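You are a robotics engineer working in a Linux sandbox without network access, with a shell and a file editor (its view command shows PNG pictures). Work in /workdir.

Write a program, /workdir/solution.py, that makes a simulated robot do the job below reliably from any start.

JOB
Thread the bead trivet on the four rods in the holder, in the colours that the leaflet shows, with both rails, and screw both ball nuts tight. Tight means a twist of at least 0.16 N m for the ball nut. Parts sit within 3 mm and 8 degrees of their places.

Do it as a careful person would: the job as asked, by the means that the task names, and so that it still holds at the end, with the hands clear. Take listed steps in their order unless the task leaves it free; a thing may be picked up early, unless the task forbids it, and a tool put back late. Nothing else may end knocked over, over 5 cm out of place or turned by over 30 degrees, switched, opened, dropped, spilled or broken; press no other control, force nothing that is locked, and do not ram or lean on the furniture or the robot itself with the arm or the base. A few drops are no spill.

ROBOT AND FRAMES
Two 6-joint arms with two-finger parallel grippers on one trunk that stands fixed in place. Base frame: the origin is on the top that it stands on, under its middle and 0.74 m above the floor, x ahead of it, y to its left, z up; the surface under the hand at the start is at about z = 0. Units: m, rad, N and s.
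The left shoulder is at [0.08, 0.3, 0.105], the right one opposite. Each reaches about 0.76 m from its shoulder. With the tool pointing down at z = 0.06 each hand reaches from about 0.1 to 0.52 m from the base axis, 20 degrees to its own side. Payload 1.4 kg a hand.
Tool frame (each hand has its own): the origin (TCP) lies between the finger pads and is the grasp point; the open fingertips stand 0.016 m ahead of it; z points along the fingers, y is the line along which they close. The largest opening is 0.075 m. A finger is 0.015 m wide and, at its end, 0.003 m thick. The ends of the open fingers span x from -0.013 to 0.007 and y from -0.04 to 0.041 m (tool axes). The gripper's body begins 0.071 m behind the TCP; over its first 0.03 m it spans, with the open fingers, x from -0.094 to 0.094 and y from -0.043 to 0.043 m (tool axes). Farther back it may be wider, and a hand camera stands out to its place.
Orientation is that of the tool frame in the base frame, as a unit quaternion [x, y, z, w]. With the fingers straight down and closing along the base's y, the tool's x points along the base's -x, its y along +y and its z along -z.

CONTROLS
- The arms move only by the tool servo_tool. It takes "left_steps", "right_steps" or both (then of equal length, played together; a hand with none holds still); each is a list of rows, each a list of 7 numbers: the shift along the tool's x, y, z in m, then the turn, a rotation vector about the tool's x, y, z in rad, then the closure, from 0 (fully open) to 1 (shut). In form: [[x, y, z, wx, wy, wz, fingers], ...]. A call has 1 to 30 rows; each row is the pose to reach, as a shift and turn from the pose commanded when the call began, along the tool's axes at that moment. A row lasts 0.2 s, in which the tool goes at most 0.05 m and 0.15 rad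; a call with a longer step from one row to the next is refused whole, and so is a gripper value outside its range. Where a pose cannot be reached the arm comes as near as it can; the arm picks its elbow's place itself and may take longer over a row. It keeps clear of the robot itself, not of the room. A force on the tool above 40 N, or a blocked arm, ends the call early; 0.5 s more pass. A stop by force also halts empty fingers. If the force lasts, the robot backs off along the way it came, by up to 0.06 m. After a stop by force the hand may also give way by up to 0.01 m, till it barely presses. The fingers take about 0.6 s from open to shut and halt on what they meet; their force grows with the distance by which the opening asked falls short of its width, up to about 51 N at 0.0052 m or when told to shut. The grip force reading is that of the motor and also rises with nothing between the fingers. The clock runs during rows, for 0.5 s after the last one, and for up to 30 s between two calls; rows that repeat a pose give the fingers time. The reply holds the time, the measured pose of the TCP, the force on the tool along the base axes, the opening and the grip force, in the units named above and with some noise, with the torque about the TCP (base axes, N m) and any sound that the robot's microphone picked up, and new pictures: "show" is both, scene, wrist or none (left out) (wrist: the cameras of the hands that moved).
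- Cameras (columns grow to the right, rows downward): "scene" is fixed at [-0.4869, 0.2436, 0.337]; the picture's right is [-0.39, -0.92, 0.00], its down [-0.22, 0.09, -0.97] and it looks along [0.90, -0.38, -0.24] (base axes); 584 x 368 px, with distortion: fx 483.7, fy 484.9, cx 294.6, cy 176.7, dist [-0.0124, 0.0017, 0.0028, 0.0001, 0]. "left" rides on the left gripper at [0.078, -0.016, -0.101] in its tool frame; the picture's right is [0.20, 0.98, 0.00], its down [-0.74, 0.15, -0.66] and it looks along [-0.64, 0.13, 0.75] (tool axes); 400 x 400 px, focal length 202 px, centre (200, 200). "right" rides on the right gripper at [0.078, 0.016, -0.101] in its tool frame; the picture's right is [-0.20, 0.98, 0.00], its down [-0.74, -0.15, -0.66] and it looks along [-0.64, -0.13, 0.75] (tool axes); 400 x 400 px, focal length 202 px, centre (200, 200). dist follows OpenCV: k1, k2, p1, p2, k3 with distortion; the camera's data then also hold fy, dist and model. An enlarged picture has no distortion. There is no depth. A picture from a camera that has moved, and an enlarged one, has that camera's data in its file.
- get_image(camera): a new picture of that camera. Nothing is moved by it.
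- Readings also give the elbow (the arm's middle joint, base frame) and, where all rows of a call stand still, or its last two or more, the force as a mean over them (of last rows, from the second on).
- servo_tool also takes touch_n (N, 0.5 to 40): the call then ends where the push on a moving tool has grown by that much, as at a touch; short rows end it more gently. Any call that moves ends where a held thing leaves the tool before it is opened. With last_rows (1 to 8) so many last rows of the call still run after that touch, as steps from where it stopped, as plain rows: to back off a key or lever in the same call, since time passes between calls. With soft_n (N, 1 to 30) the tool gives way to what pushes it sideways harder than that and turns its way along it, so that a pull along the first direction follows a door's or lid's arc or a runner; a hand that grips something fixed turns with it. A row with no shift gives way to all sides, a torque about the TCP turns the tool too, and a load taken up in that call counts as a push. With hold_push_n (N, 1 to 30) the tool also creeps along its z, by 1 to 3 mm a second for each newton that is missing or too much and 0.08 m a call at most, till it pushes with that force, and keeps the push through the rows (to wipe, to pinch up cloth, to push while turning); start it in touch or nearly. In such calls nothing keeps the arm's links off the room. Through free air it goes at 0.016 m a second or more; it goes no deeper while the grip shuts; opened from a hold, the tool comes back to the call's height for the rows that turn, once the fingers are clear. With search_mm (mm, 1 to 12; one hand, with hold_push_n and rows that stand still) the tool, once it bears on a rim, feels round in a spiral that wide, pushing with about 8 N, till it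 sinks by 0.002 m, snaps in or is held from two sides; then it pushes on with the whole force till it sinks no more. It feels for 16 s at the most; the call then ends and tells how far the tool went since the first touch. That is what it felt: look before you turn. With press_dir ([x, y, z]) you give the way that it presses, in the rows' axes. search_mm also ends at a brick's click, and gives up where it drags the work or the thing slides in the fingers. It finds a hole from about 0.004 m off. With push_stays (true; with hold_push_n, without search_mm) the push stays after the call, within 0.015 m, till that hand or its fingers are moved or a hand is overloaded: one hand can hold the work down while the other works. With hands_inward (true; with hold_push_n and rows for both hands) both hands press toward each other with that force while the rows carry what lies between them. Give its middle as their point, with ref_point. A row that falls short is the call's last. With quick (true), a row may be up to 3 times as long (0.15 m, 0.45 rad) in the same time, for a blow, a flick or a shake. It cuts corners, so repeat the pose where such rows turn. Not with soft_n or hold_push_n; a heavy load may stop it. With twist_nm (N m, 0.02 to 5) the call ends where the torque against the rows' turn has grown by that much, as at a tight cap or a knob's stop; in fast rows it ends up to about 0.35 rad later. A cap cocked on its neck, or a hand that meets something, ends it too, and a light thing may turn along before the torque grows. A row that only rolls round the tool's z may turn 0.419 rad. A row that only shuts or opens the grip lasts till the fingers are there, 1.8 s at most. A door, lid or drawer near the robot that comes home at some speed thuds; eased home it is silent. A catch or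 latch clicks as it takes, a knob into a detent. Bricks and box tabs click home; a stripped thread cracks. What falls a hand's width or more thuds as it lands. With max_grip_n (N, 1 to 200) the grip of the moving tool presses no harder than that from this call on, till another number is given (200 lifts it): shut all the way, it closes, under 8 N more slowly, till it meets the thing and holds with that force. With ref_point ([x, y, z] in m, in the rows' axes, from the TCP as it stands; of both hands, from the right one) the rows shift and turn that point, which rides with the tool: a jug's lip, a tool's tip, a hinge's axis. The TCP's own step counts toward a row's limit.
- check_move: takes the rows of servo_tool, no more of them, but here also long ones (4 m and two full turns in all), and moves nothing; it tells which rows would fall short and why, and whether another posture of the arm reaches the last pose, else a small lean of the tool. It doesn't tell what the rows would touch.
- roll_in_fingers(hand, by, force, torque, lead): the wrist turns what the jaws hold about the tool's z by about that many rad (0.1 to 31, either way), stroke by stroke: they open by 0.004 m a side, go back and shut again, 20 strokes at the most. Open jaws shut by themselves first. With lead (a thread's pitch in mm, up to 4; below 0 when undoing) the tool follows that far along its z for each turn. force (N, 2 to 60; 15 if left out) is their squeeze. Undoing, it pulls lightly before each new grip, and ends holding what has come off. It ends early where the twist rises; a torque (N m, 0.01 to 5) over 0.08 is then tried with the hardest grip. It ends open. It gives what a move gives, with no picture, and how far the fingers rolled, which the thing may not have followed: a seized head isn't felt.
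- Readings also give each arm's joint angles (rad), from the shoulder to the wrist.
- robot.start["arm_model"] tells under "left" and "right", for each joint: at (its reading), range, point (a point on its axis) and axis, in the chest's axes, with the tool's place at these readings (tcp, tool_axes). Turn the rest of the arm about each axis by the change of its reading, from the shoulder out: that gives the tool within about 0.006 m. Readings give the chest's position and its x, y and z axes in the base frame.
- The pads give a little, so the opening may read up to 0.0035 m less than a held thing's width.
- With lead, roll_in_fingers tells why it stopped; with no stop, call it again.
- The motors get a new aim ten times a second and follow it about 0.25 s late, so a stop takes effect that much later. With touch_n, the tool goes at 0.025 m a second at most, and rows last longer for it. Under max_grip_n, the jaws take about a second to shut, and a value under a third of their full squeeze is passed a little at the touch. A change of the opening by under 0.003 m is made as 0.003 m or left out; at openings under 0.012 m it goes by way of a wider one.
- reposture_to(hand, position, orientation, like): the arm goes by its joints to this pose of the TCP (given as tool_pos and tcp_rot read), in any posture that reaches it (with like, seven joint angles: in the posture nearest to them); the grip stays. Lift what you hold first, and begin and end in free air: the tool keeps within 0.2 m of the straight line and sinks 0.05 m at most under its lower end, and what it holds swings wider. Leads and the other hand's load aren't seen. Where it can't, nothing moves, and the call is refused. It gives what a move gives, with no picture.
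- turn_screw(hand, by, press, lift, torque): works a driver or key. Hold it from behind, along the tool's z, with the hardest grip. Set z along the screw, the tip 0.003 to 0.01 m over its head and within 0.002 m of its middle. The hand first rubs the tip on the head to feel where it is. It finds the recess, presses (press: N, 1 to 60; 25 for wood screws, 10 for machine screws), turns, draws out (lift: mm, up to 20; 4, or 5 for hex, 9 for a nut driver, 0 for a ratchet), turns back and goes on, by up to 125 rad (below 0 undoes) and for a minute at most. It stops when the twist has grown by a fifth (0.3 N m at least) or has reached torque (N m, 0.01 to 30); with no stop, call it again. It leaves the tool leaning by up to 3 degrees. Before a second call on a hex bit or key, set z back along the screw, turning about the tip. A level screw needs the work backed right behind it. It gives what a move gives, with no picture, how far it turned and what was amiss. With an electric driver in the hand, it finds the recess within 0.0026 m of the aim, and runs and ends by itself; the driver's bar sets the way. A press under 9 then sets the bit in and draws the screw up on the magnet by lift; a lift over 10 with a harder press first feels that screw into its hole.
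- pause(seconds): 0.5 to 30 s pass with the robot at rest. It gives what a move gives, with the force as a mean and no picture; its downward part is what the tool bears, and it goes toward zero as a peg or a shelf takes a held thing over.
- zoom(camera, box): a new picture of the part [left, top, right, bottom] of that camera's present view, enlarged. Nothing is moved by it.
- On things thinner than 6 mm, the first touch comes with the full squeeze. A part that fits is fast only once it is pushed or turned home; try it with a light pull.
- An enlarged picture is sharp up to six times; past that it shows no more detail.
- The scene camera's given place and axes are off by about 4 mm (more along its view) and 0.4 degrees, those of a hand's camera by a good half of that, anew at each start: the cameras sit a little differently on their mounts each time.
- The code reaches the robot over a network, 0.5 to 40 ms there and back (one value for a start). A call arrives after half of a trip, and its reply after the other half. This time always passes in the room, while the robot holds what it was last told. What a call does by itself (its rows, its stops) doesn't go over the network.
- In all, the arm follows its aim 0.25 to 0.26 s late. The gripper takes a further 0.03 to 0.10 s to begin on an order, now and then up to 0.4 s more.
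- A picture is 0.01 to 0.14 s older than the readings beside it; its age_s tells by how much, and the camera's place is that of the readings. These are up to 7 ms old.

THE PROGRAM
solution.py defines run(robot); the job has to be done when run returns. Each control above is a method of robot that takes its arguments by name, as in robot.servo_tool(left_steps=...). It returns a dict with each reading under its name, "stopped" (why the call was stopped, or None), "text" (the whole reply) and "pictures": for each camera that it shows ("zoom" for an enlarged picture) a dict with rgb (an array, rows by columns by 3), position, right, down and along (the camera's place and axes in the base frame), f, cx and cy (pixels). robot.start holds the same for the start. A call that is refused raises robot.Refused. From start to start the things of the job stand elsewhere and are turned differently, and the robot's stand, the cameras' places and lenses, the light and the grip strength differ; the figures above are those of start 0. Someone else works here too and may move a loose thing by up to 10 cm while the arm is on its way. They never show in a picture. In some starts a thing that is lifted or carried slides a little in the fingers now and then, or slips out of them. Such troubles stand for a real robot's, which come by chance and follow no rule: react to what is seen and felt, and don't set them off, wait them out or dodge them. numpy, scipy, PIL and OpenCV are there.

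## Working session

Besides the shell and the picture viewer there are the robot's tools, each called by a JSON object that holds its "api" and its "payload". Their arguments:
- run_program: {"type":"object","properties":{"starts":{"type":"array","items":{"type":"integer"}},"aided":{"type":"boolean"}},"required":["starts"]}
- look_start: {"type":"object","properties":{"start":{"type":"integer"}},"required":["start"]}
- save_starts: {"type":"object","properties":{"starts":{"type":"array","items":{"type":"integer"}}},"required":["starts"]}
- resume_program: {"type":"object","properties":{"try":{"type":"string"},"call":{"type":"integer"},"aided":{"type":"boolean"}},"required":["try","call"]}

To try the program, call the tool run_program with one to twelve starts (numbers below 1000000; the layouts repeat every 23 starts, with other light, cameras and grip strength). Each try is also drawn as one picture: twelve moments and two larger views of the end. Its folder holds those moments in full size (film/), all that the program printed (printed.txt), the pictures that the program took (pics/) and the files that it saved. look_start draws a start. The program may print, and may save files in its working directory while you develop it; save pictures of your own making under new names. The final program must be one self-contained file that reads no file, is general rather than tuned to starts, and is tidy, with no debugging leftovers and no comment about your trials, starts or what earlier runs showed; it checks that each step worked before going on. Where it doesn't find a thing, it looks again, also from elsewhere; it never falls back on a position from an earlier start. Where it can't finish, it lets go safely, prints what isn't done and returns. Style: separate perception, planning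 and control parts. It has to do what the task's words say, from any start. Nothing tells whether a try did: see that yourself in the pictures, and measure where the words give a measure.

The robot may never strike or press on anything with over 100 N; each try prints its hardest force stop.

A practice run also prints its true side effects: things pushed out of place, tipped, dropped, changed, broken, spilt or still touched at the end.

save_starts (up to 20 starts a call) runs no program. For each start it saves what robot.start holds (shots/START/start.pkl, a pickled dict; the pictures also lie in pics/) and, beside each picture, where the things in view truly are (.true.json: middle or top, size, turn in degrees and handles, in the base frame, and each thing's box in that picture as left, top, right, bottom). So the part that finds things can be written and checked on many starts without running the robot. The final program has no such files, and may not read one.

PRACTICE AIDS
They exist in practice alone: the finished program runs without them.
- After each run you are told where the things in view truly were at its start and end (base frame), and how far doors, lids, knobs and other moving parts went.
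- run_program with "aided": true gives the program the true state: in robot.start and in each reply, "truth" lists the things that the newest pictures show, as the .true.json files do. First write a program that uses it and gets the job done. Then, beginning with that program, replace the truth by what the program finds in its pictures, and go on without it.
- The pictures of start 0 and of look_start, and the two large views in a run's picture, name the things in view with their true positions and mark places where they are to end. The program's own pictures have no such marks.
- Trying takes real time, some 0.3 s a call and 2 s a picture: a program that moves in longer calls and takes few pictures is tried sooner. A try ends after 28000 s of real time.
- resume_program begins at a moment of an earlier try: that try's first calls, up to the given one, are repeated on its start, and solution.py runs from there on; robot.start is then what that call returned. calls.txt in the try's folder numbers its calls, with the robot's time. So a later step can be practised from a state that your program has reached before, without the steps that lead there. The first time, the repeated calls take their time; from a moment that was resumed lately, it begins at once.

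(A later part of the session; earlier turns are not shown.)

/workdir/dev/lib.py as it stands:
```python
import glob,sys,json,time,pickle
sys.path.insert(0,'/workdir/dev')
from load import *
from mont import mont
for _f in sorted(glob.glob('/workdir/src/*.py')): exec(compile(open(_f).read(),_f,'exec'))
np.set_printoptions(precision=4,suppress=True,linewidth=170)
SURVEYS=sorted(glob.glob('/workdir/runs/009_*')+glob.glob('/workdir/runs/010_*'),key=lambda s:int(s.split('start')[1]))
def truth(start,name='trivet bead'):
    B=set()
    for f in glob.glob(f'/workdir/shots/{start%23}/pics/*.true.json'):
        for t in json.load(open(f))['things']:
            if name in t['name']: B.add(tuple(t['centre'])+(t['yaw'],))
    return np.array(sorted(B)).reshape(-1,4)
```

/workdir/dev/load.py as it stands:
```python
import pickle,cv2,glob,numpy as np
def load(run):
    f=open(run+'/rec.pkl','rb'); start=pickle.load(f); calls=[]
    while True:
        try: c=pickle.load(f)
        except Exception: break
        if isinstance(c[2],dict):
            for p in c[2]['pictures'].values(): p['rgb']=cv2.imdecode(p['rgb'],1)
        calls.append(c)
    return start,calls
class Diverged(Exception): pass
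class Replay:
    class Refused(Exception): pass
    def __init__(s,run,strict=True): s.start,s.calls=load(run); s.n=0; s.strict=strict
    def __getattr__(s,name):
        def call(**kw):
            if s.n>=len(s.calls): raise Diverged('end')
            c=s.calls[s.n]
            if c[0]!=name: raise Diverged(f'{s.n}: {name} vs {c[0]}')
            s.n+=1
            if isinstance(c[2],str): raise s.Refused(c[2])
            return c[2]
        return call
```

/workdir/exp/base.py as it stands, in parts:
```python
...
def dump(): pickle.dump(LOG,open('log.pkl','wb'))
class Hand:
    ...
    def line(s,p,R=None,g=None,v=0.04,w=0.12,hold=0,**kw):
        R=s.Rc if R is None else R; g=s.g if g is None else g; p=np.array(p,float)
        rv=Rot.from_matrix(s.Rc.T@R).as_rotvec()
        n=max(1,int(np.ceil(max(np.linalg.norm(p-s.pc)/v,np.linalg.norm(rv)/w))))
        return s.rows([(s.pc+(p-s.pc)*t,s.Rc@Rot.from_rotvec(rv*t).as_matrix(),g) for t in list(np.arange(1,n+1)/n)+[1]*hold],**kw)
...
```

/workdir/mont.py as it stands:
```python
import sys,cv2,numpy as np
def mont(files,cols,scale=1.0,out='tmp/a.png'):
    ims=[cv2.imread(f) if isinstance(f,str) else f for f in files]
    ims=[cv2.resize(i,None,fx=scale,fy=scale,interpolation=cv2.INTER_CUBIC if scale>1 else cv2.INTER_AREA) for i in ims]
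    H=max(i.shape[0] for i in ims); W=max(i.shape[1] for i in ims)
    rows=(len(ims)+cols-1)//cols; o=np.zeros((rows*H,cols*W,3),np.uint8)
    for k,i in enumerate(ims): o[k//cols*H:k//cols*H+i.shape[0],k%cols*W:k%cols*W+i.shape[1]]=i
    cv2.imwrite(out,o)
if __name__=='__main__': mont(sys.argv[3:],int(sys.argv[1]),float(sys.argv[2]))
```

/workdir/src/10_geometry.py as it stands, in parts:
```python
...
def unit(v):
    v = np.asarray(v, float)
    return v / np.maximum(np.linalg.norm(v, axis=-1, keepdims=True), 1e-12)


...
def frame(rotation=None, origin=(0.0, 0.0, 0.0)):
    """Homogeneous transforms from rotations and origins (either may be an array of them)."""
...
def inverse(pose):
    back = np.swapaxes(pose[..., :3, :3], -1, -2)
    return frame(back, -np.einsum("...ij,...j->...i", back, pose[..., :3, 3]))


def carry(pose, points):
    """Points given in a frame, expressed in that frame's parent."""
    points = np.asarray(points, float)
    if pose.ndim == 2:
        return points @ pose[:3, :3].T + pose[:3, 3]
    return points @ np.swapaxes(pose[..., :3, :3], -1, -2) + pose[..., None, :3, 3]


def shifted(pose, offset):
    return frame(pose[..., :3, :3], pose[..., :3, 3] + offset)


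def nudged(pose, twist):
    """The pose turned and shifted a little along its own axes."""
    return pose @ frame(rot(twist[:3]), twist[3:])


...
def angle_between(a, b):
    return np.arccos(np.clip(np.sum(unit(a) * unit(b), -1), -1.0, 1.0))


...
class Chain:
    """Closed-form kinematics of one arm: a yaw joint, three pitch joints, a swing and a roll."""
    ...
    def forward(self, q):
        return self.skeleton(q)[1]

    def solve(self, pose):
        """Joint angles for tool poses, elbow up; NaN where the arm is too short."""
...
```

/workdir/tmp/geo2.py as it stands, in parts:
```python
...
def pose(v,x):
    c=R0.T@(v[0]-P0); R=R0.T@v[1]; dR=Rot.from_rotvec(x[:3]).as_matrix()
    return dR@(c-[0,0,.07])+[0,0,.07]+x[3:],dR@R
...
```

View /workdir/tmp/a.png

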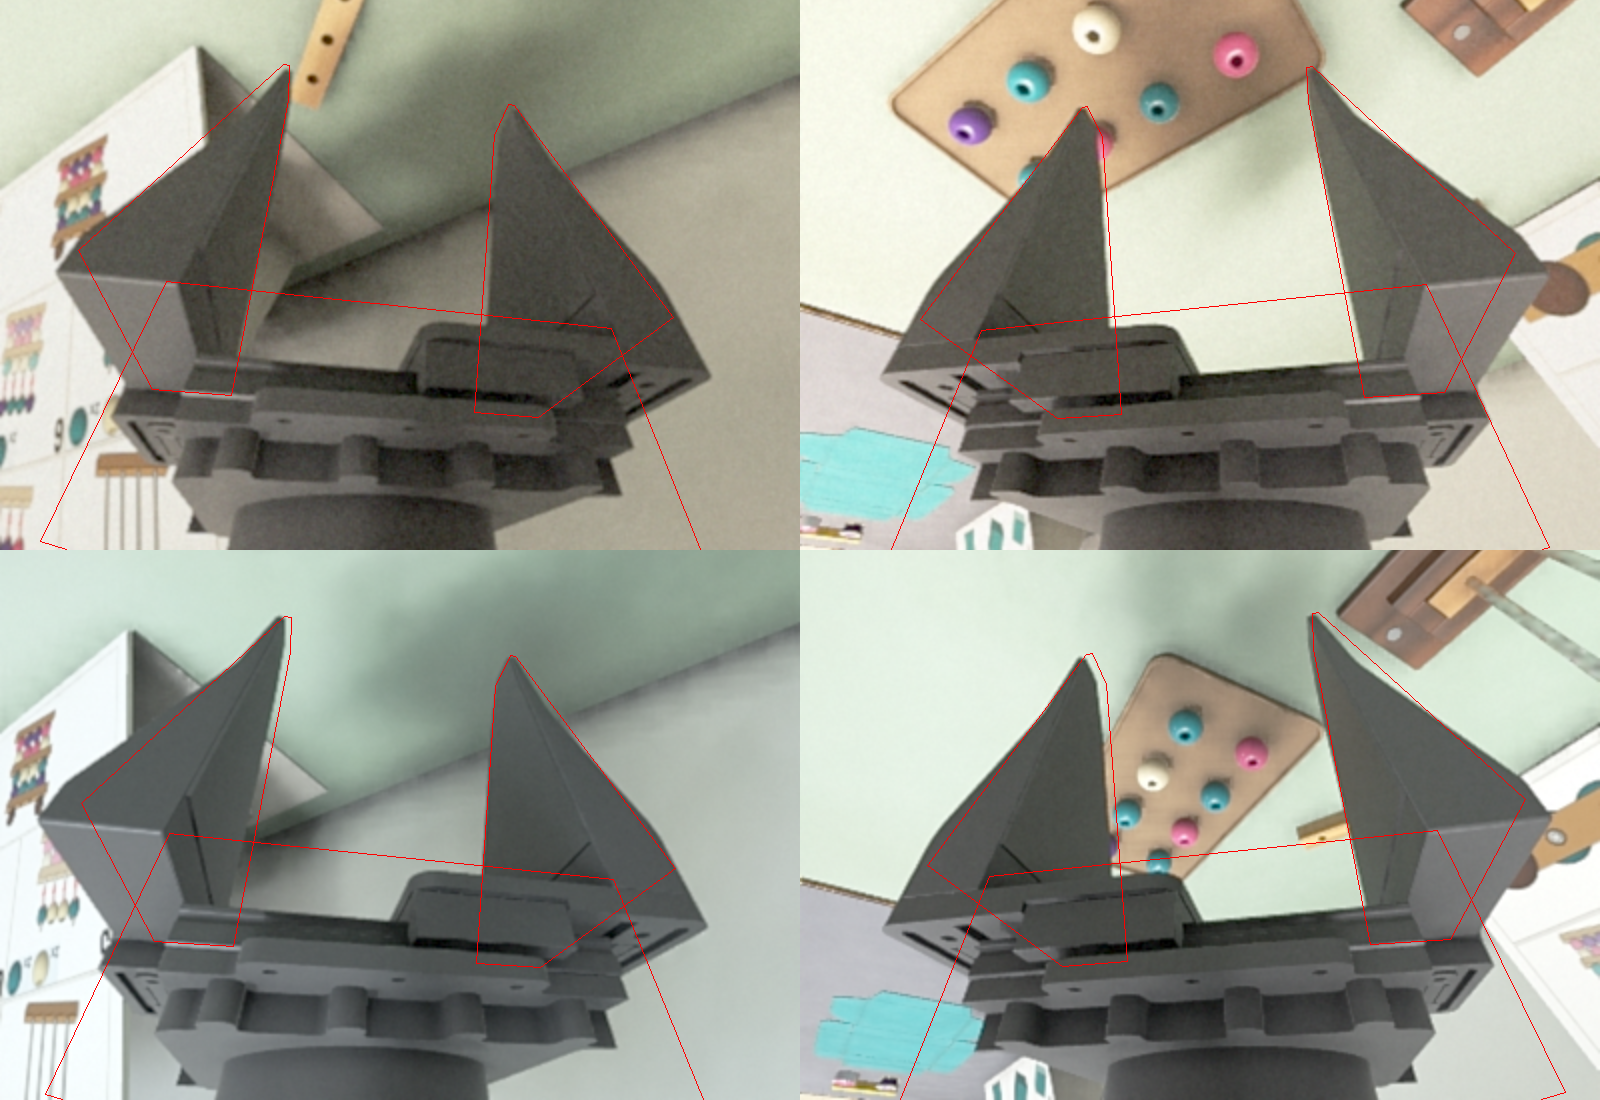

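```bash
cd /workdir && export PYTHONPATH=$PYTHONPATH:/workdir && cat > src/15_shapes.py <<'E'


# ======================================================================================
# Shapes of the parts and of the gripper
# ======================================================================================

COLOURS = ("pink", "purple", "teal", "cream")
BEAD_RADIUS, BEAD_HEIGHT = 0.0125, 0.022
NUT_RADIUS, NUT_DEPTH = 0.013, 0.012
RAIL = np.array([0.118, 0.018, 0.014])
TRAY_HEIGHT = 0.004
PLATE = np.array([0.190, 0.068, 0.010])
SOCKET = np.array([0.142, 0.038, 0.024])
ROD_RADIUS = 0.003
ROD_TIPS = np.array([[-0.0405, 0, 0.148], [-0.0135, 0, 0.1385], [0.0135, 0, 0.1385], [0.0405, 0, 0.148]])
FULL_OPENING = 0.075


def corners(low, high):
    return np.array(np.meshgrid(*zip(low, high), indexing="ij")).reshape(3, -1).T


def ring(count):
    angles = np.arange(count) * 2 * np.pi / count
    return np.stack([np.cos(angles), np.sin(angles)], -1)


def finger(sign, opening):
    """Corners of one finger in the tool frame."""
    sections = [(0.016, -0.007, 0.0022), (-0.013, -0.024, 0.0066), (-0.060, -0.064, 0.025)]
    return np.array([[x, sign * (opening / 2 + y), z]
                     for z, back, thickness in sections for x in (back, 0.007) for y in (0.0, thickness)])


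def gripper_pieces(opening):
    """Convex pieces of the gripper in the tool frame: both fingers and the palm."""
    half = max(0.043, opening / 2 + 0.027)
    return [finger(-1, opening), finger(1, opening),
            corners([-0.094, -half, -0.095], [0.007, half, -0.061])]
E
cat > src/20_view.py <<'E'


# ======================================================================================
# Perception
# ======================================================================================

class Calibration:
    """Where an arm's tool and camera truly are, given what its joints read."""

    SPREAD = np.r_[np.full(6, 0.012), np.full(3, 0.06), np.full(3, 0.003), np.full(3, 0.006)]

    def __init__(self, chain, mount):
        self.chain, self.mount = chain, mount
        self.values = np.zeros(len(self.SPREAD))

    def tool(self, q, values=None):
        v = self.values if values is None else values
        return shifted(nudged(self.chain.forward(q + v[:6]), v[6:12]), v[12:])

    def camera(self, q, values=None):
        return self.tool(q, values) @ self.mount

    def joints(self, pose):
        """The joint readings at which the tool truly has this pose."""
        v = self.values
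        return self.chain.solve(shifted(pose, -v[12:]) @ inverse(nudged(np.eye(4), v[6:12]))) - v[:6]


def camera_pose(picture):
    axes = np.column_stack([picture["right"], picture["down"], picture["along"]])
    return frame(Rotation.from_matrix(axes).as_matrix(), picture["position"])


class View:
    """One picture of a hand camera, with the pose from which it was taken."""

    def __init__(self, picture, calibration, opening):
        self.calibration = calibration
        self.focal, self.middle = picture["f"], np.array([picture["cx"], picture["cy"]])
        self.joints = calibration.chain.solve(camera_pose(picture) @ inverse(calibration.mount))
        self.pose = calibration.camera(self.joints)
        self.rgb = picture["rgb"].astype(np.float32) / 255
        self.lab = cv2.cvtColor(self.rgb, cv2.COLOR_RGB2Lab) * np.float32([0.5, 1, 1])
        self.size = np.array(self.rgb.shape[1::-1])
        self.clear = np.ones(self.rgb.shape[:2], np.uint8)
        for piece in gripper_pieces(opening):
            self.cover(self.clear, carry(inverse(calibration.mount), piece), 0.012)

    def cover(self, mask, points, margin=0.0):
        """Blanks the outline of a convex body, given in the camera's frame, in a mask."""
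        points = points[points[:, 2] > 0.005]
        if len(points) > 2:
            hull = cv2.convexHull(np.round(self.pixels(points) - 0.5).astype(np.int32))
            cv2.fillConvexPoly(mask, hull, 0)
            if margin:
                cv2.polylines(mask, [hull], True, 0, int(2 * margin * self.focal) + 1)

    def rays(self, pixels):
        flat = (np.asarray(pixels) - self.middle) / self.focal
        return unit(np.concatenate([flat, np.ones(flat.shape[:-1] + (1,))], -1))

    def pixels(self, points):
        """Where points of the camera's frame appear."""
        return points[..., :2] / np.maximum(points[..., 2:], 1e-4) * self.focal + self.middle

    def project(self, points):
        """Where points of the base frame appear."""
        return self.pixels(carry(inverse(self.pose), points))

    def ground(self, rays, height):
        """Where rays meet a level plane, and how far away."""
        rays = rays @ self.pose[:3, :3].T
        distance = (height - self.pose[2, 3]) / np.minimum(rays[..., 2], -1e-3)
        return self.pose[:3, 3] + rays * distance[..., None], distance

    def sample(self, image, pixels, border=cv2.BORDER_REPLICATE):
        flat = (pixels.reshape(-1, 2) - 0.5).astype(np.float32)
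        padded = np.resize(flat, (len(flat) // 1024 + 1, 1024, 2))
        values = cv2.remap(image, padded, None, cv2.INTER_LINEAR, borderMode=border)
        return values.reshape((-1,) + image.shape[2:])[:len(flat)].reshape(pixels.shape[:-1] + image.shape[2:])

    def shows(self, pixels):
        return self.sample(self.clear, pixels, cv2.BORDER_CONSTANT) > 0

    def grid(self, step):
        return np.stack(np.meshgrid(*(np.arange(step / 2, n, step) for n in self.size)), -1)
E
cat > src/22_balls.py <<'E'


# ---------------------------------------------------------------- beads and ball nuts

@dataclass
class Ball:
    """The round outline of a bead or nut in one view."""
    view: View
    ray: np.ndarray
    angle: float
    support: float
    kind: str = ""

    @property
    def radius(self):
        return NUT_RADIUS if self.kind == "nut" else BEAD_RADIUS

    @property
    def height(self):
        return NUT_DEPTH if self.kind == "nut" else TRAY_HEIGHT + BEAD_HEIGHT / 2

    @property
    def local(self):
        """The middle in the camera's frame, as the outline's size gives it."""
        return self.ray * self.radius / np.sin(self.angle)

    @property
    def place(self):
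        """The middle in the base frame, if the ball lies on the table or on a tray."""
        return self.view.ground(self.ray, self.height)[0]


def cone(ray, angles, count):
    """Directions round rays: an axis of `count` bearings, then one for the angles."""
    first = unit(np.cross(ray, [0.0, 1.0, 0.0]))
    across = ring(count) @ np.stack([first, np.cross(ray, first)], -2)
    angles = np.asarray(angles)[..., None, :, None]
    return np.cos(angles) * ray[..., None, None, :] + np.sin(angles) * across[..., None, :], across


def fit_outline(view, ray, angle, widths=(0.35, 0.2, 0.12)):
    """Fits a ball's outline to the strongest edges near a guessed one."""
    count = 64
    for width in widths:
        angles = angle * np.linspace(1 - width, 1 + width, 41)
        directions, across = cone(ray, angles, count)
        pixels = view.pixels(directions)
        blur = max(1.0, 0.5 / (view.focal * (angles[1] - angles[0])))
        profile = ndimage.gaussian_filter1d(view.sample(view.lab, pixels), blur, 1, 1, mode="nearest")
        strength = np.linalg.norm(profile, axis=2)
        peak = strength.argmax(1)
        seen = view.shows(pixels[:, 20])
        usable = seen & (peak > 0) & (peak < 40)
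        if usable.sum() < 12:
            return None
        design, weights = np.c_[ring(count), np.ones(count)], usable * 1.0
        for scale in (0.2, 0.1, 0.05, 0.03, 0.03, 0.02, 0.02):
            answer = np.linalg.lstsq(design * weights[:, None], angles[peak] * weights, rcond=None)[0]
            misfit = (angles[peak] - design @ answer) / angle
            weights = usable / (1 + (misfit / scale) ** 2)
        ray, angle = unit(ray + answer[0] * across[0] + answer[1] * across[count // 4]), answer[2]
        if not angles[0] < angle < angles[-1]:
            return None
    fitting = usable & (np.abs(misfit) < 0.04 + 0.3 / (angle * view.focal))
    return Ball(view, ray, angle, fitting.sum() / max(seen.sum(), 0.7 * count))


def ball_colour(ball):
    view = ball.view
    pixels = view.pixels(cone(ball.ray, ball.angle * np.array([0.35, 0.55, 0.75]), 16)[0])
    return np.median(view.sample(view.rgb, pixels).reshape(-1, 3), 0)


def find_balls(view, scales=(0.85, 1.0, 1.18)):
    """Outlines of everything in the view that looks like a ball of a bead's size on the table."""
    step = max(2, int(view.focal / 130))
    grid = view.grid(step)
    rays = view.rays(grid)
    distance = view.ground(rays, BEAD_RADIUS)[1]
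    likely = (distance < 0.75) & view.shows(grid)
    smooth = cv2.GaussianBlur(view.lab, (0, 0), 0.4 * step)
    scores = np.zeros((len(scales),) + likely.shape)
    for score, scale in zip(scores, scales):
        angles = (scale * BEAD_RADIUS / distance[likely])[:, None] * [0.65, 1.35]
        colours = view.sample(smooth, view.pixels(cone(rays[likely], angles, 12)[0]))
        inside = np.median(colours[:, :, 0], 1, keepdims=True)
        contrast = np.sort(np.linalg.norm(colours[:, :, 1] - inside, axis=2), 1)
        mottle = np.sort(np.linalg.norm(colours[:, :, 0] - inside, axis=2), 1)
        score[likely] = contrast[:, 1:5].mean(1) - mottle[:, 6:9].mean(1)
    best = scores.max(0)
    peaks = np.argwhere((best == ndimage.maximum_filter(best, 7)) & (best > 2.0))
    balls = []
    for row, column in sorted(map(tuple, peaks), key=lambda at: -best[at])[:40]:
        angle = scales[scores[:, row, column].argmax()] * BEAD_RADIUS / distance[row, column]
        ball = fit_outline(view, rays[row, column], angle)
        if ball and ball.support > 0.6 and all(angle_between(ball.ray, b.ray) > ball.angle for b in balls):
            ball.score = best[row, column]
            balls.append(ball)
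    return balls
E
cat >> dev/lib.py <<'E'
def cals(s):
    out={}
    for side in ['left','right']:
        T=frame(Rotation.from_quat(s[side+'_tcp_rot']).as_matrix(),s[side+'_tool_pos'])
        out[side]=Calibration(Chain(s['arm_model'][side],np.array(s['chest position'])),inverse(T)@camera_pose(s['pictures'][side]))
    return out
def survey(run):
    s,calls=load(run); C=cals(s); V={'left':[],'right':[]}
    for n,kw,r in calls:
        if n in('get_image','zoom'):
            V[kw['camera']].append(View(list(r['pictures'].values())[0],C[kw['camera']],0.075))
    return C,V
def bgr(v,k=1): return cv2.resize((v.rgb[:,:,::-1]*255).astype(np.uint8),None,fx=k,fy=k,interpolation=cv2.INTER_CUBIC)
def drawball(im,b,k=1,col=(0,0,255),txt=None):
    uv=b.view.pixels(cone(b.ray,[b.angle],32)[0])[:,0]*k-.5
    cv2.polylines(im,[(uv*16).astype(np.int32)],True,col,1,cv2.LINE_AA,4)
    if txt: cv2.putText(im,txt,tuple(uv.max(0).astype(int)),0,0.35,(255,0,0),1)
E
cat > tmp/t.py <<'E'
from dev.lib import *
C,V=survey(sys.argv[1]); ims=[]
for side in V:
  for v in V[side][1:9]:
    t=time.time(); B=find_balls(v); print(len(B),round(time.time()-t,2),end=' | ')
    im=bgr(v)
    for b in B: drawball(im,b,txt='%d,%d'%(b.score,b.support*100))
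    ims.append(im[:300])
mont(ims,4,1)
E
python3 tmp/t.py runs/010_start0
```

```text
35 0.39 | 39 0.37 | 40 0.34 | 31 0.21 | 37 0.23 | 39 0.28 | 32 0.23 | 13 0.19 | 36 0.34 | 37 0.33 | 39 0.28 | 39 0.31 | 34 0.23 | 40 0.3 | 22 0.23 | 39 0.24 | 
```

View /workdir/tmp/a.png

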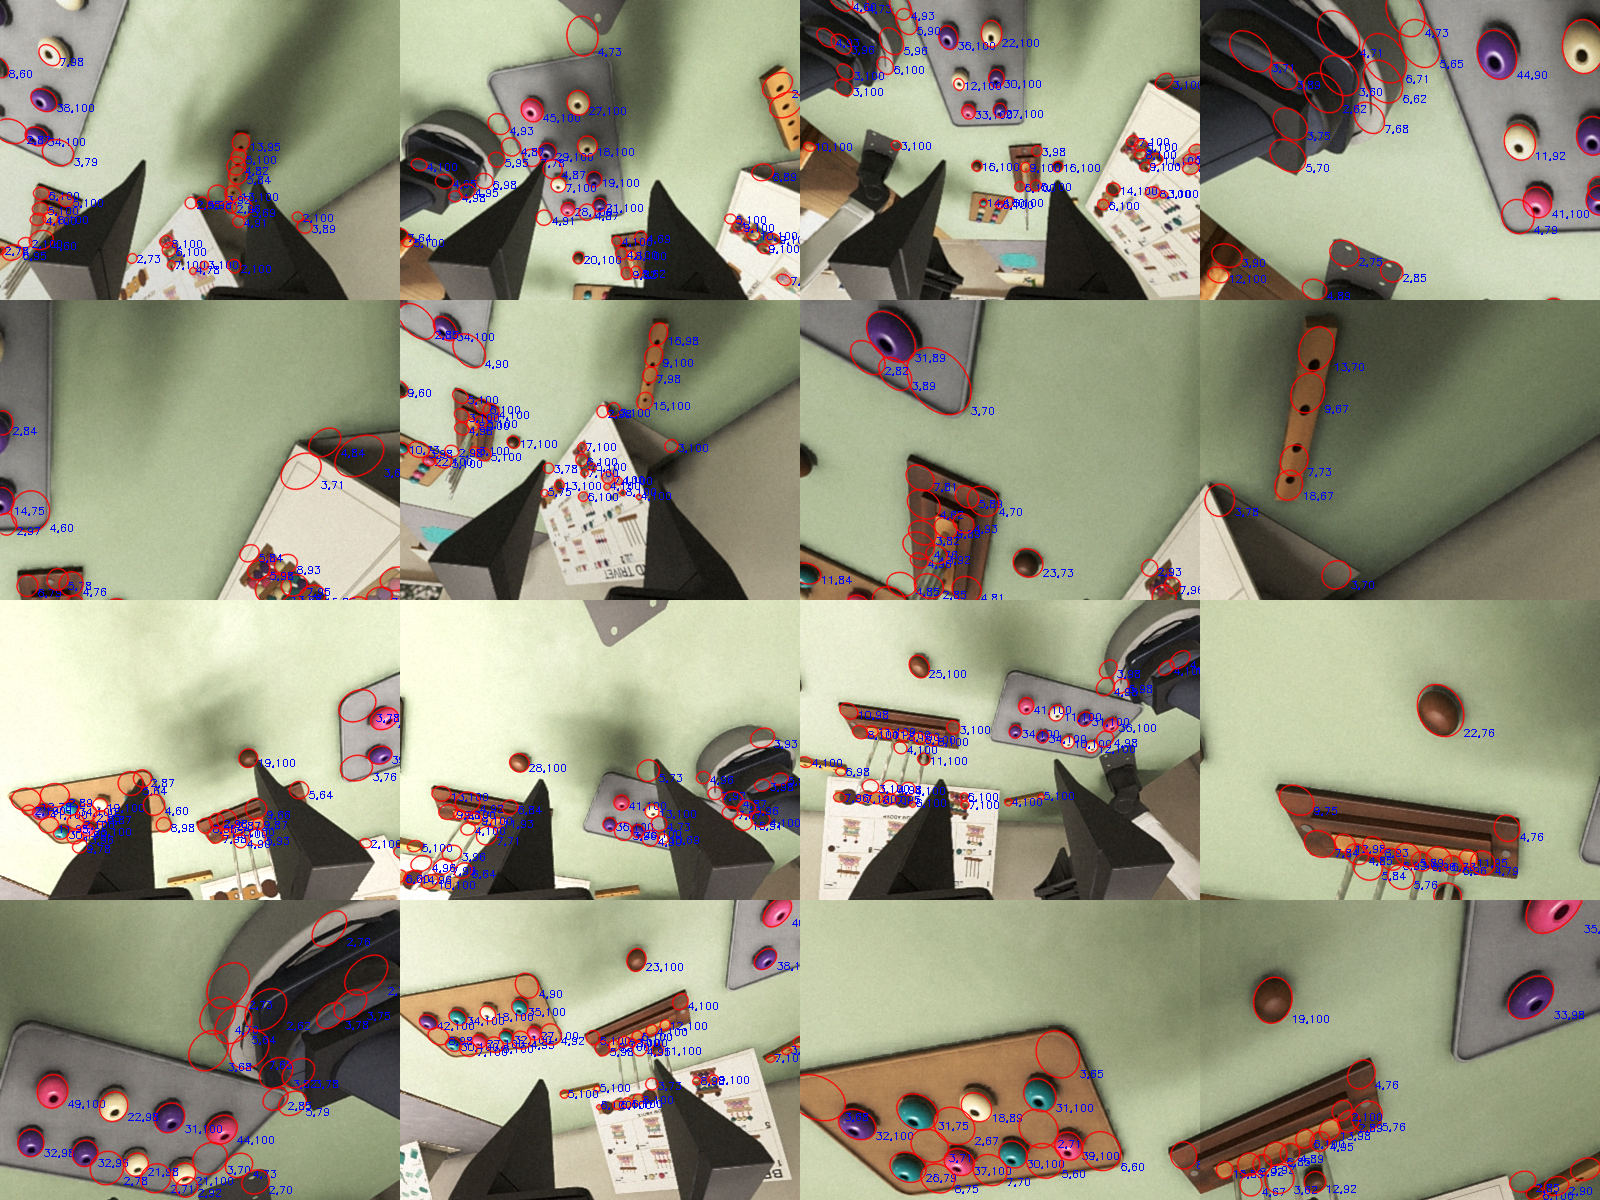

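```bash
cd /workdir && export PYTHONPATH=$PYTHONPATH:/workdir && python3 - <<'E'
s=open('src/22_balls.py').read()
a=s.index('def fit_outline'); b=s.index('def find_balls')
s=s[:a]+'''def fit_outline(view, ray, angle, widths=(0.3, 0.18, 0.1)):
    """Fits a ball's outline to the strongest edges near a guessed one."""
    count, factors = 64, np.linspace(0.5, 1.5, 81)
    design = np.c_[ring(count), np.ones(count)]
    for width in widths:
        directions, across = cone(ray, angle * factors, count)
        pixels = view.pixels(directions)
        blur = max(1.2, 40 / (view.focal * angle))
        colours = view.sample(view.lab, pixels)
        radial = ndimage.gaussian_filter1d(colours, blur, 1, 1, mode="nearest") / (factors[1] - factors[0])
        radial = np.linalg.norm(ndimage.gaussian_filter1d(radial, 0.6, 0, mode="wrap"), axis=2)
        peak = (radial * np.exp(-0.5 * ((factors - 1) / width) ** 2)).argmax(1)
        for _ in range(4):
            near = np.clip(peak[:, None] + [0, -1, 1], 0, len(factors) - 1)
            peak = near[np.arange(count), np.take_along_axis(radial, near, 1).argmax(1)]
        seen = view.shows(pixels[:, len(factors) // 2])
        if seen.sum() < 16:
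            return None
        weights = seen * 1.0
        for scale in (0.15, 0.08, 0.05, 0.03, 0.03, 0.02, 0.02):
            answer = np.linalg.lstsq(design * weights[:, None], factors[peak] * weights, rcond=None)[0]
            misfit = factors[peak] - design @ answer
            weights = seen / (1 + (misfit / scale) ** 2)
        if np.abs(answer - [0, 0, 1]).max() > 0.45:
            return None
        ray, angle = unit(ray + angle * (answer[0] * across[0] + answer[1] * across[count // 4])), angle * answer[2]
    around = ndimage.gaussian_filter(colours, (0.7, blur, 0), (1, 0, 0), mode=("wrap", "nearest", "nearest"))
    around = np.linalg.norm(around[np.arange(count), peak], axis=1) * count / (2 * np.pi)
    radial = radial[np.arange(count), peak]
    fitting = seen & (np.abs(misfit) < 0.03 + 0.25 / (angle * view.focal)) & (around < 0.3 * radial)
    return Ball(view, ray, angle, fitting.sum() / max(seen.sum(), 0.7 * count))


def tint(rgb):
    """Two numbers that tell a colour whatever its shade: red over green and blue over green."""
    return np.log((rgb[..., [0, 2]] + 0.04) / (rgb[..., 1:2] + 0.04))


def ball_colour(ball):
    view = ball.view
    pixels = view.pixels(cone(ball.ray, ball.angle * np.array([0.35, 0.55, 0.75]), 16)[0])
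    return np.median(view.sample(view.rgb, pixels).reshape(-1, 3), 0)


'''+s[b:]
s=s.replace("ball.support > 0.6","ball.support > 0.45")
open('src/22_balls.py','w').write(s)
E
python3 tmp/t.py runs/010_start0
```

```text
3 0.5 | 9 0.4 | 9 0.35 | 7 0.28 | 3 0.3 | 4 0.35 | 3 0.27 | 1 0.22 | 8 0.41 | 6 0.49 | 11 0.41 | 1 0.35 | 8 0.31 | 13 0.37 | 8 0.26 | 5 0.31 | 
```

View /workdir/tmp/a.png

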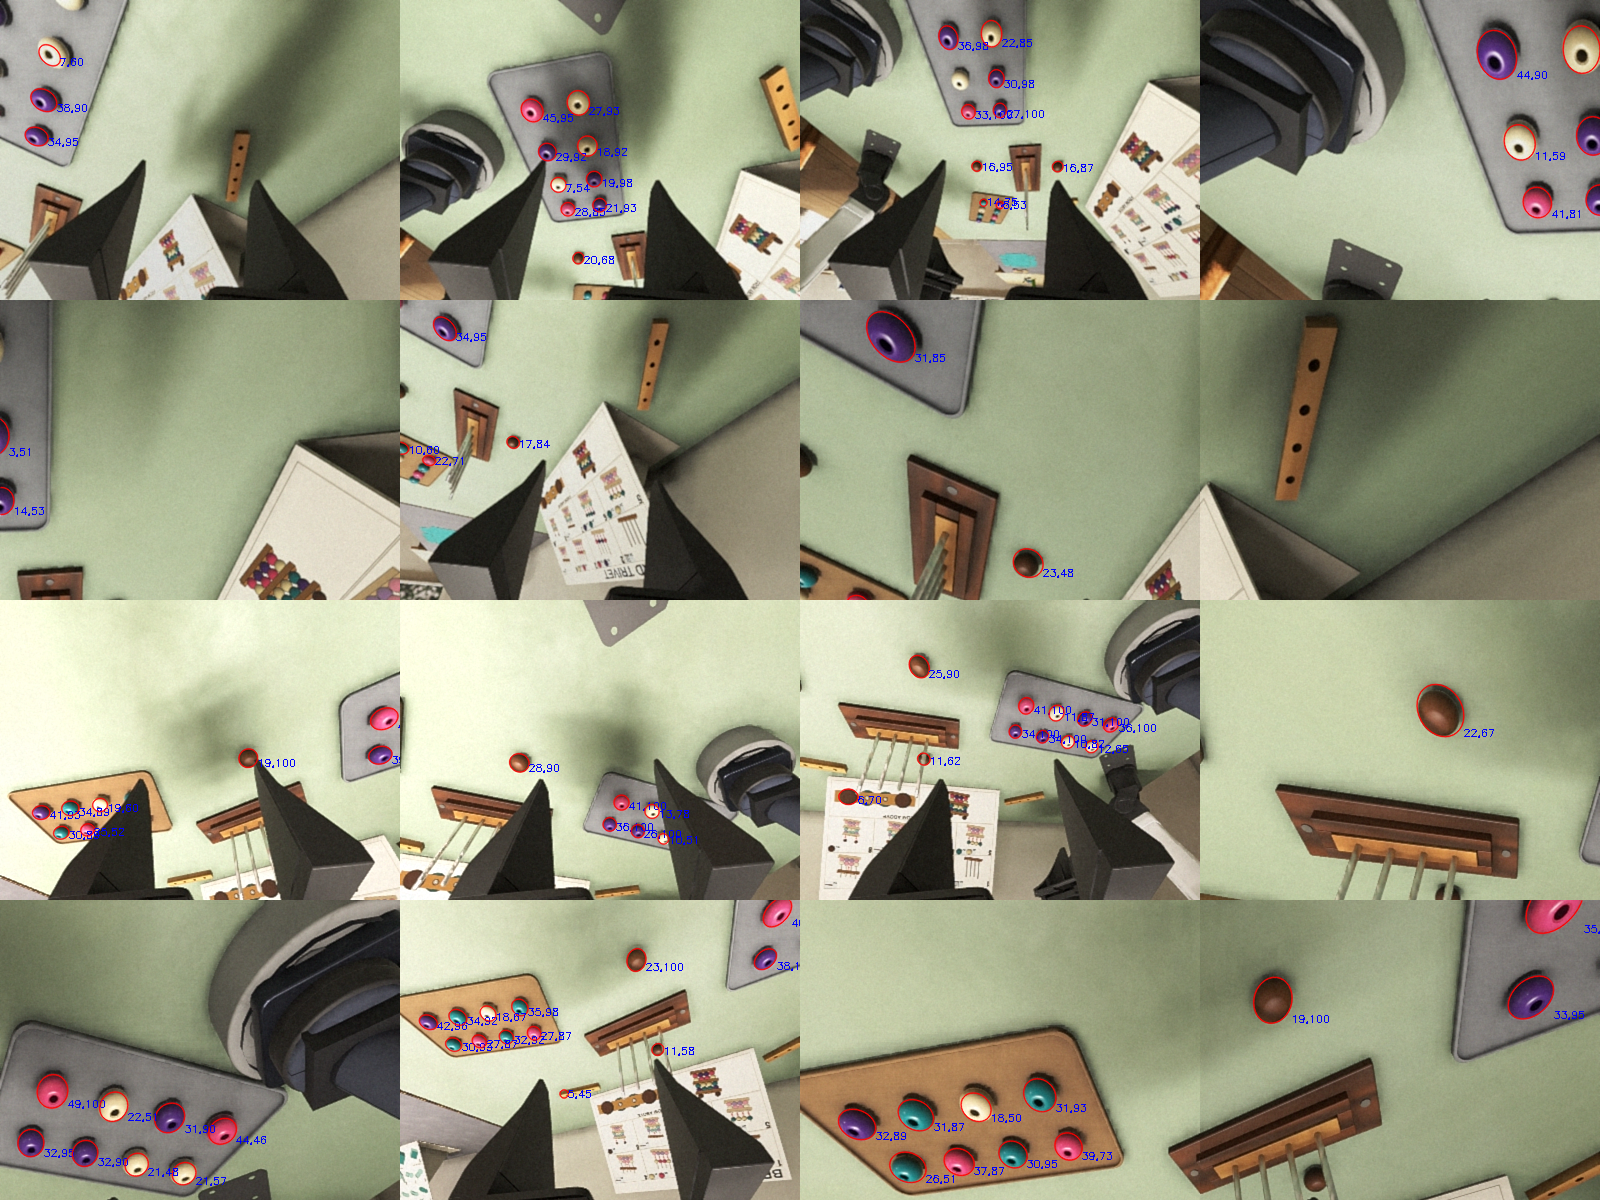

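```bash
cd /workdir && export PYTHONPATH=$PYTHONPATH:/workdir && cat > tmp/t2.py <<'E'
from dev.lib import *
ims=[]
for run in [SURVEYS[0],SURVEYS[3],SURVEYS[6],SURVEYS[9]]:
  C,V=survey(run); L=[]
  for side in V:
    for v in V[side]:
      if v.focal<300: continue
      for b in find_balls(v):
        uv=v.pixels(b.ray); r=b.angle*v.focal/b.ray[2]*1.7
        if r<18 or (uv-r).min()<0 or (uv+r).max()>400: continue
        k=80/r; M=np.float32([[k,0,80-k*(uv[0]-.5)],[0,k,80-k*(uv[1]-.5)]])
        im=cv2.warpAffine(bgr(v),M,(160,160),flags=cv2.INTER_CUBIC)
        for u in (v.pixels(cone(b.ray,[b.angle],24)[0])[:,0]-uv)*k+80: cv2.circle(im,tuple(u.round().astype(int)),1,(0,0,255),-1)
        cv2.putText(im,'%d'%(b.support*100),(2,12),0,.45,(255,0,0),1); L.append((b.support,im))
  L.sort(key=lambda a:a[0]); ims+=[l[1] for l in L[:9]]+[L[-1][1]]
mont(ims,10,1)
E
python3 tmp/t2.py
```

```text
(no output)
```

View /workdir/tmp/a.png

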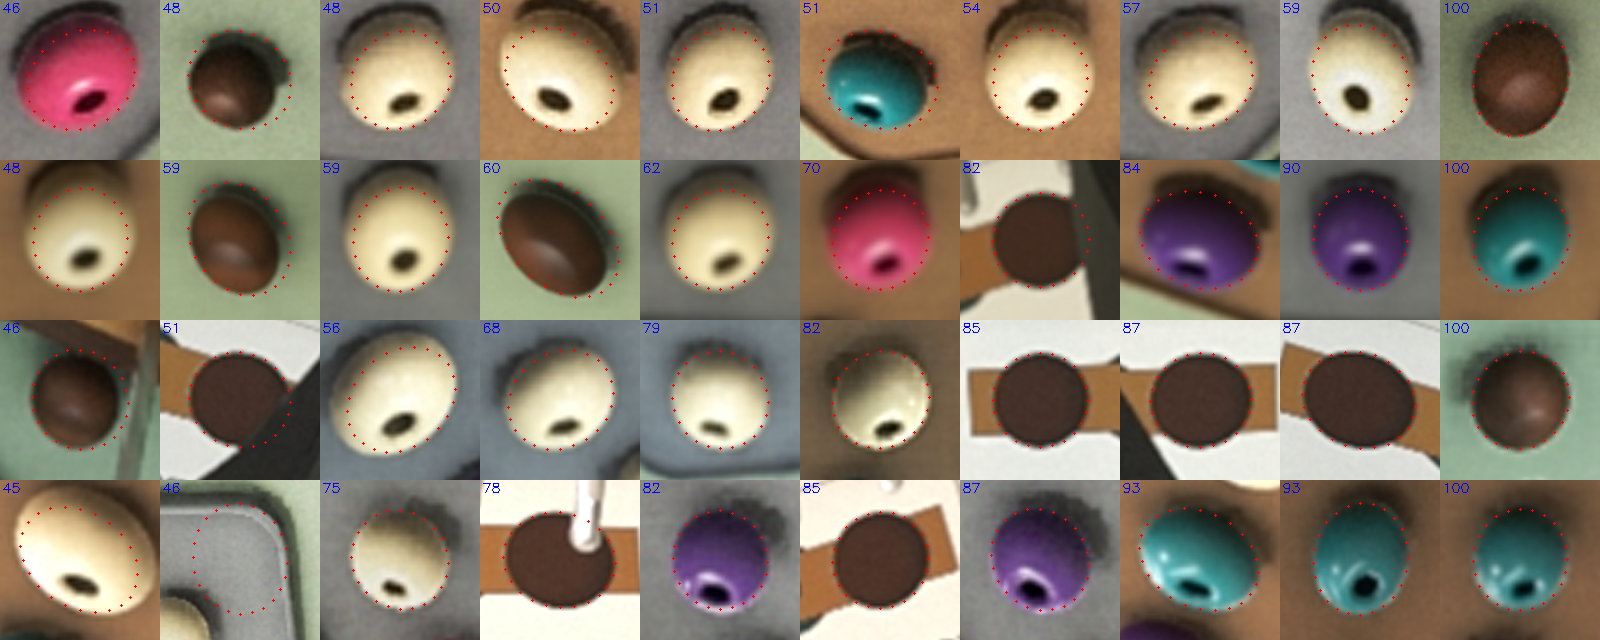

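```bash
cd /workdir && export PYTHONPATH=$PYTHONPATH:/workdir && python3 - <<'E'
s=open('src/22_balls.py').read()
a=s.index('def fit_outline'); b=s.index('def tint')
s=s[:a]+'''def outline_edges(view, ray, angle):
    """Edge strength round a guessed outline by bearing and size, and how far each bearing counts."""
    directions, across = cone(ray, angle * SIZES, BEARINGS)
    pixels = view.pixels(directions)
    colours = view.sample(view.lab, pixels)
    blur, modes = (0.6, max(1.2, 40 / (view.focal * angle)), 0), ("wrap", "nearest", "nearest")
    radial, around = (np.linalg.norm(ndimage.gaussian_filter(colours, blur, order, mode=modes), axis=2)
                      for order in ((0, 1, 0), (1, 0, 0)))
    radial, around = radial / (SIZES[1] - SIZES[0]), around * BEARINGS / (2 * np.pi)
    lit = np.clip(1.2 + 2.5 * across @ view.pose[2, :3], 0.1, 1.0)
    return radial, around, lit, view.shows(pixels[:, len(SIZES) // 2]), across


def fit_outline(view, ray, angle, reach=0.36, growth=0.2):
    """Fits a ball's outline near a guessed one; its lit upper side counts most."""
    design, bearings = np.c_[ring(BEARINGS), np.ones(BEARINGS)], np.arange(BEARINGS)
    for spread in ((reach, growth), (0.09, 0.06), None, None):
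        radial, around, lit, seen, across = outline_edges(view, ray, angle)
        if (lit * seen).sum() < 12:
            return None
        if spread:
            shifts, sizes = np.linspace(-1, 1, 15) * spread[0], 1 + np.linspace(-1, 1, 11) * spread[1]
            tries = np.array(np.meshgrid(shifts, shifts, sizes)).reshape(3, -1).T
            votes = np.sqrt(np.maximum(radial - 1.5 * around, 0)) * (lit * seen)[:, None]
            cells = np.clip(np.round((tries @ design.T - SIZES[0]) / (SIZES[1] - SIZES[0])), 0, len(SIZES) - 1)
            answer = tries[votes[bearings, cells.astype(int)].sum(1).argmax()]
        else:
            offsets, strength = crest(radial, len(SIZES) // 2, 8)
            sizes = 1 + offsets * (SIZES[1] - SIZES[0])
            trust = lit * seen * np.minimum(strength / np.percentile(strength[seen], 70), 1.0)
            answer = np.array([0.0, 0.0, 1.0])
            for scale in (0.04, 0.03, 0.02, 0.02):
                weights = trust / (1 + ((sizes - design @ answer) / scale) ** 2)
                answer = np.linalg.lstsq(design * weights[:, None], sizes * weights, rcond=None)[0]
        ray = unit(ray + angle * (answer[0] * across[0] + answer[1] * across[BEARINGS // 4]))
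        angle = angle * np.clip(answer[2], 0.7, 1.3)
    fitting = np.abs(sizes - design @ answer) < 0.025 + 0.25 / (angle * view.focal)
    fitting &= around[:, len(SIZES) // 2] < 0.3 * strength
    return Ball(view, ray, angle, (fitting * lit * seen).sum() / max((lit * seen).sum(), 0.7 * lit.sum()))


'''+s[b:]
s=s.replace('''@dataclass
class Ball''','''BEARINGS, SIZES = 64, np.linspace(0.4, 1.6, 97)


@dataclass
class Ball''')
open('src/22_balls.py','w').write(s)
s=open('src/20_view.py').read()
s+='''

def crest(profiles, middle, reach):
    """Offset from the middle and height of each profile's highest point within reach of it."""
    window = profiles[:, middle - reach:middle + reach + 1]
    peak = np.clip(window.argmax(1), 1, 2 * reach - 1)
    before, top, after = (window[np.arange(len(window)), peak + k] for k in (-1, 0, 1))
    fine = np.clip((after - before) / np.maximum(2 * (2 * top - before - after), 1e-9), -1, 1)
    return peak - reach + fine, top
'''
open('src/20_view.py','w').write(s)
E
time python3 tmp/t2.py
```

```text
real	0m24.361s
user	0m24.537s
sys	0m0.532s
```

View /workdir/tmp/a.png

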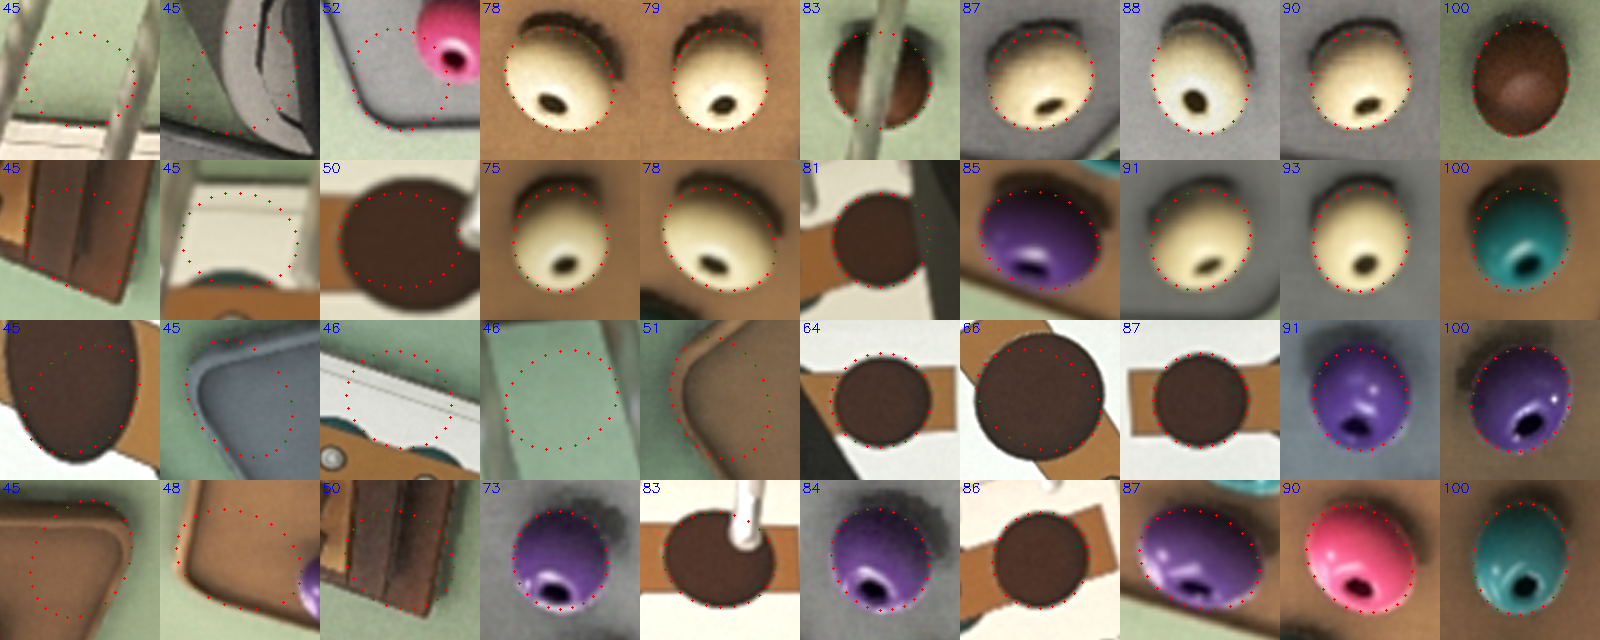

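```bash
cd /workdir && export PYTHONPATH=$PYTHONPATH:/workdir && sed -i 's/ball.support > 0.45/ball.support > 0.62/' src/22_balls.py && cat > tmp/t3.py <<'E'
from dev.lib import *
from multiprocessing import Pool
cv2.setNumThreads(1)
def job(run):
  C,V=survey(run); L=[]
  for side in V:
    for i,v in enumerate(V[side]):
      for b in find_balls(v): L.append((run,side,i,b.ray,b.angle,b.support,b.score,ball_colour(b)))
  return L
if __name__=='__main__':
  L=sum(Pool(2).map(job,SURVEYS),[]); pickle.dump(L,open('tmp/balls.pkl','wb')); print(len(L))
  im=np.full((700,1400,3),128,np.uint8)
  for l in L:
    t=tint(l[7]); c=(l[7][::-1]*255).tolist()
    cv2.circle(im,(int(350+t[0]*200),int(450-t[1]*200)),3,c,-1)
    h=np.degrees(np.arctan2(t[1],t[0])); cv2.circle(im,(int(1050+h*1.9),int(690-l[6]*10)),3,c,-1)
  for k in np.arange(-1.5,2,.5):
    cv2.line(im,(int(350+k*200),0),(int(350+k*200),700),(0,0,0) if k==0 else (110,110,110)); cv2.line(im,(0,int(450-k*200)),(700,int(450-k*200)),(0,0,0) if k==0 else (110,110,110))
  cv2.imwrite('tmp/a.png',im)
E
time OMP_NUM_THREADS=1 python3 tmp/t3.py
```

```text
1686
real	1m24.470s
user	2m42.133s
sys	0m3.138s
```

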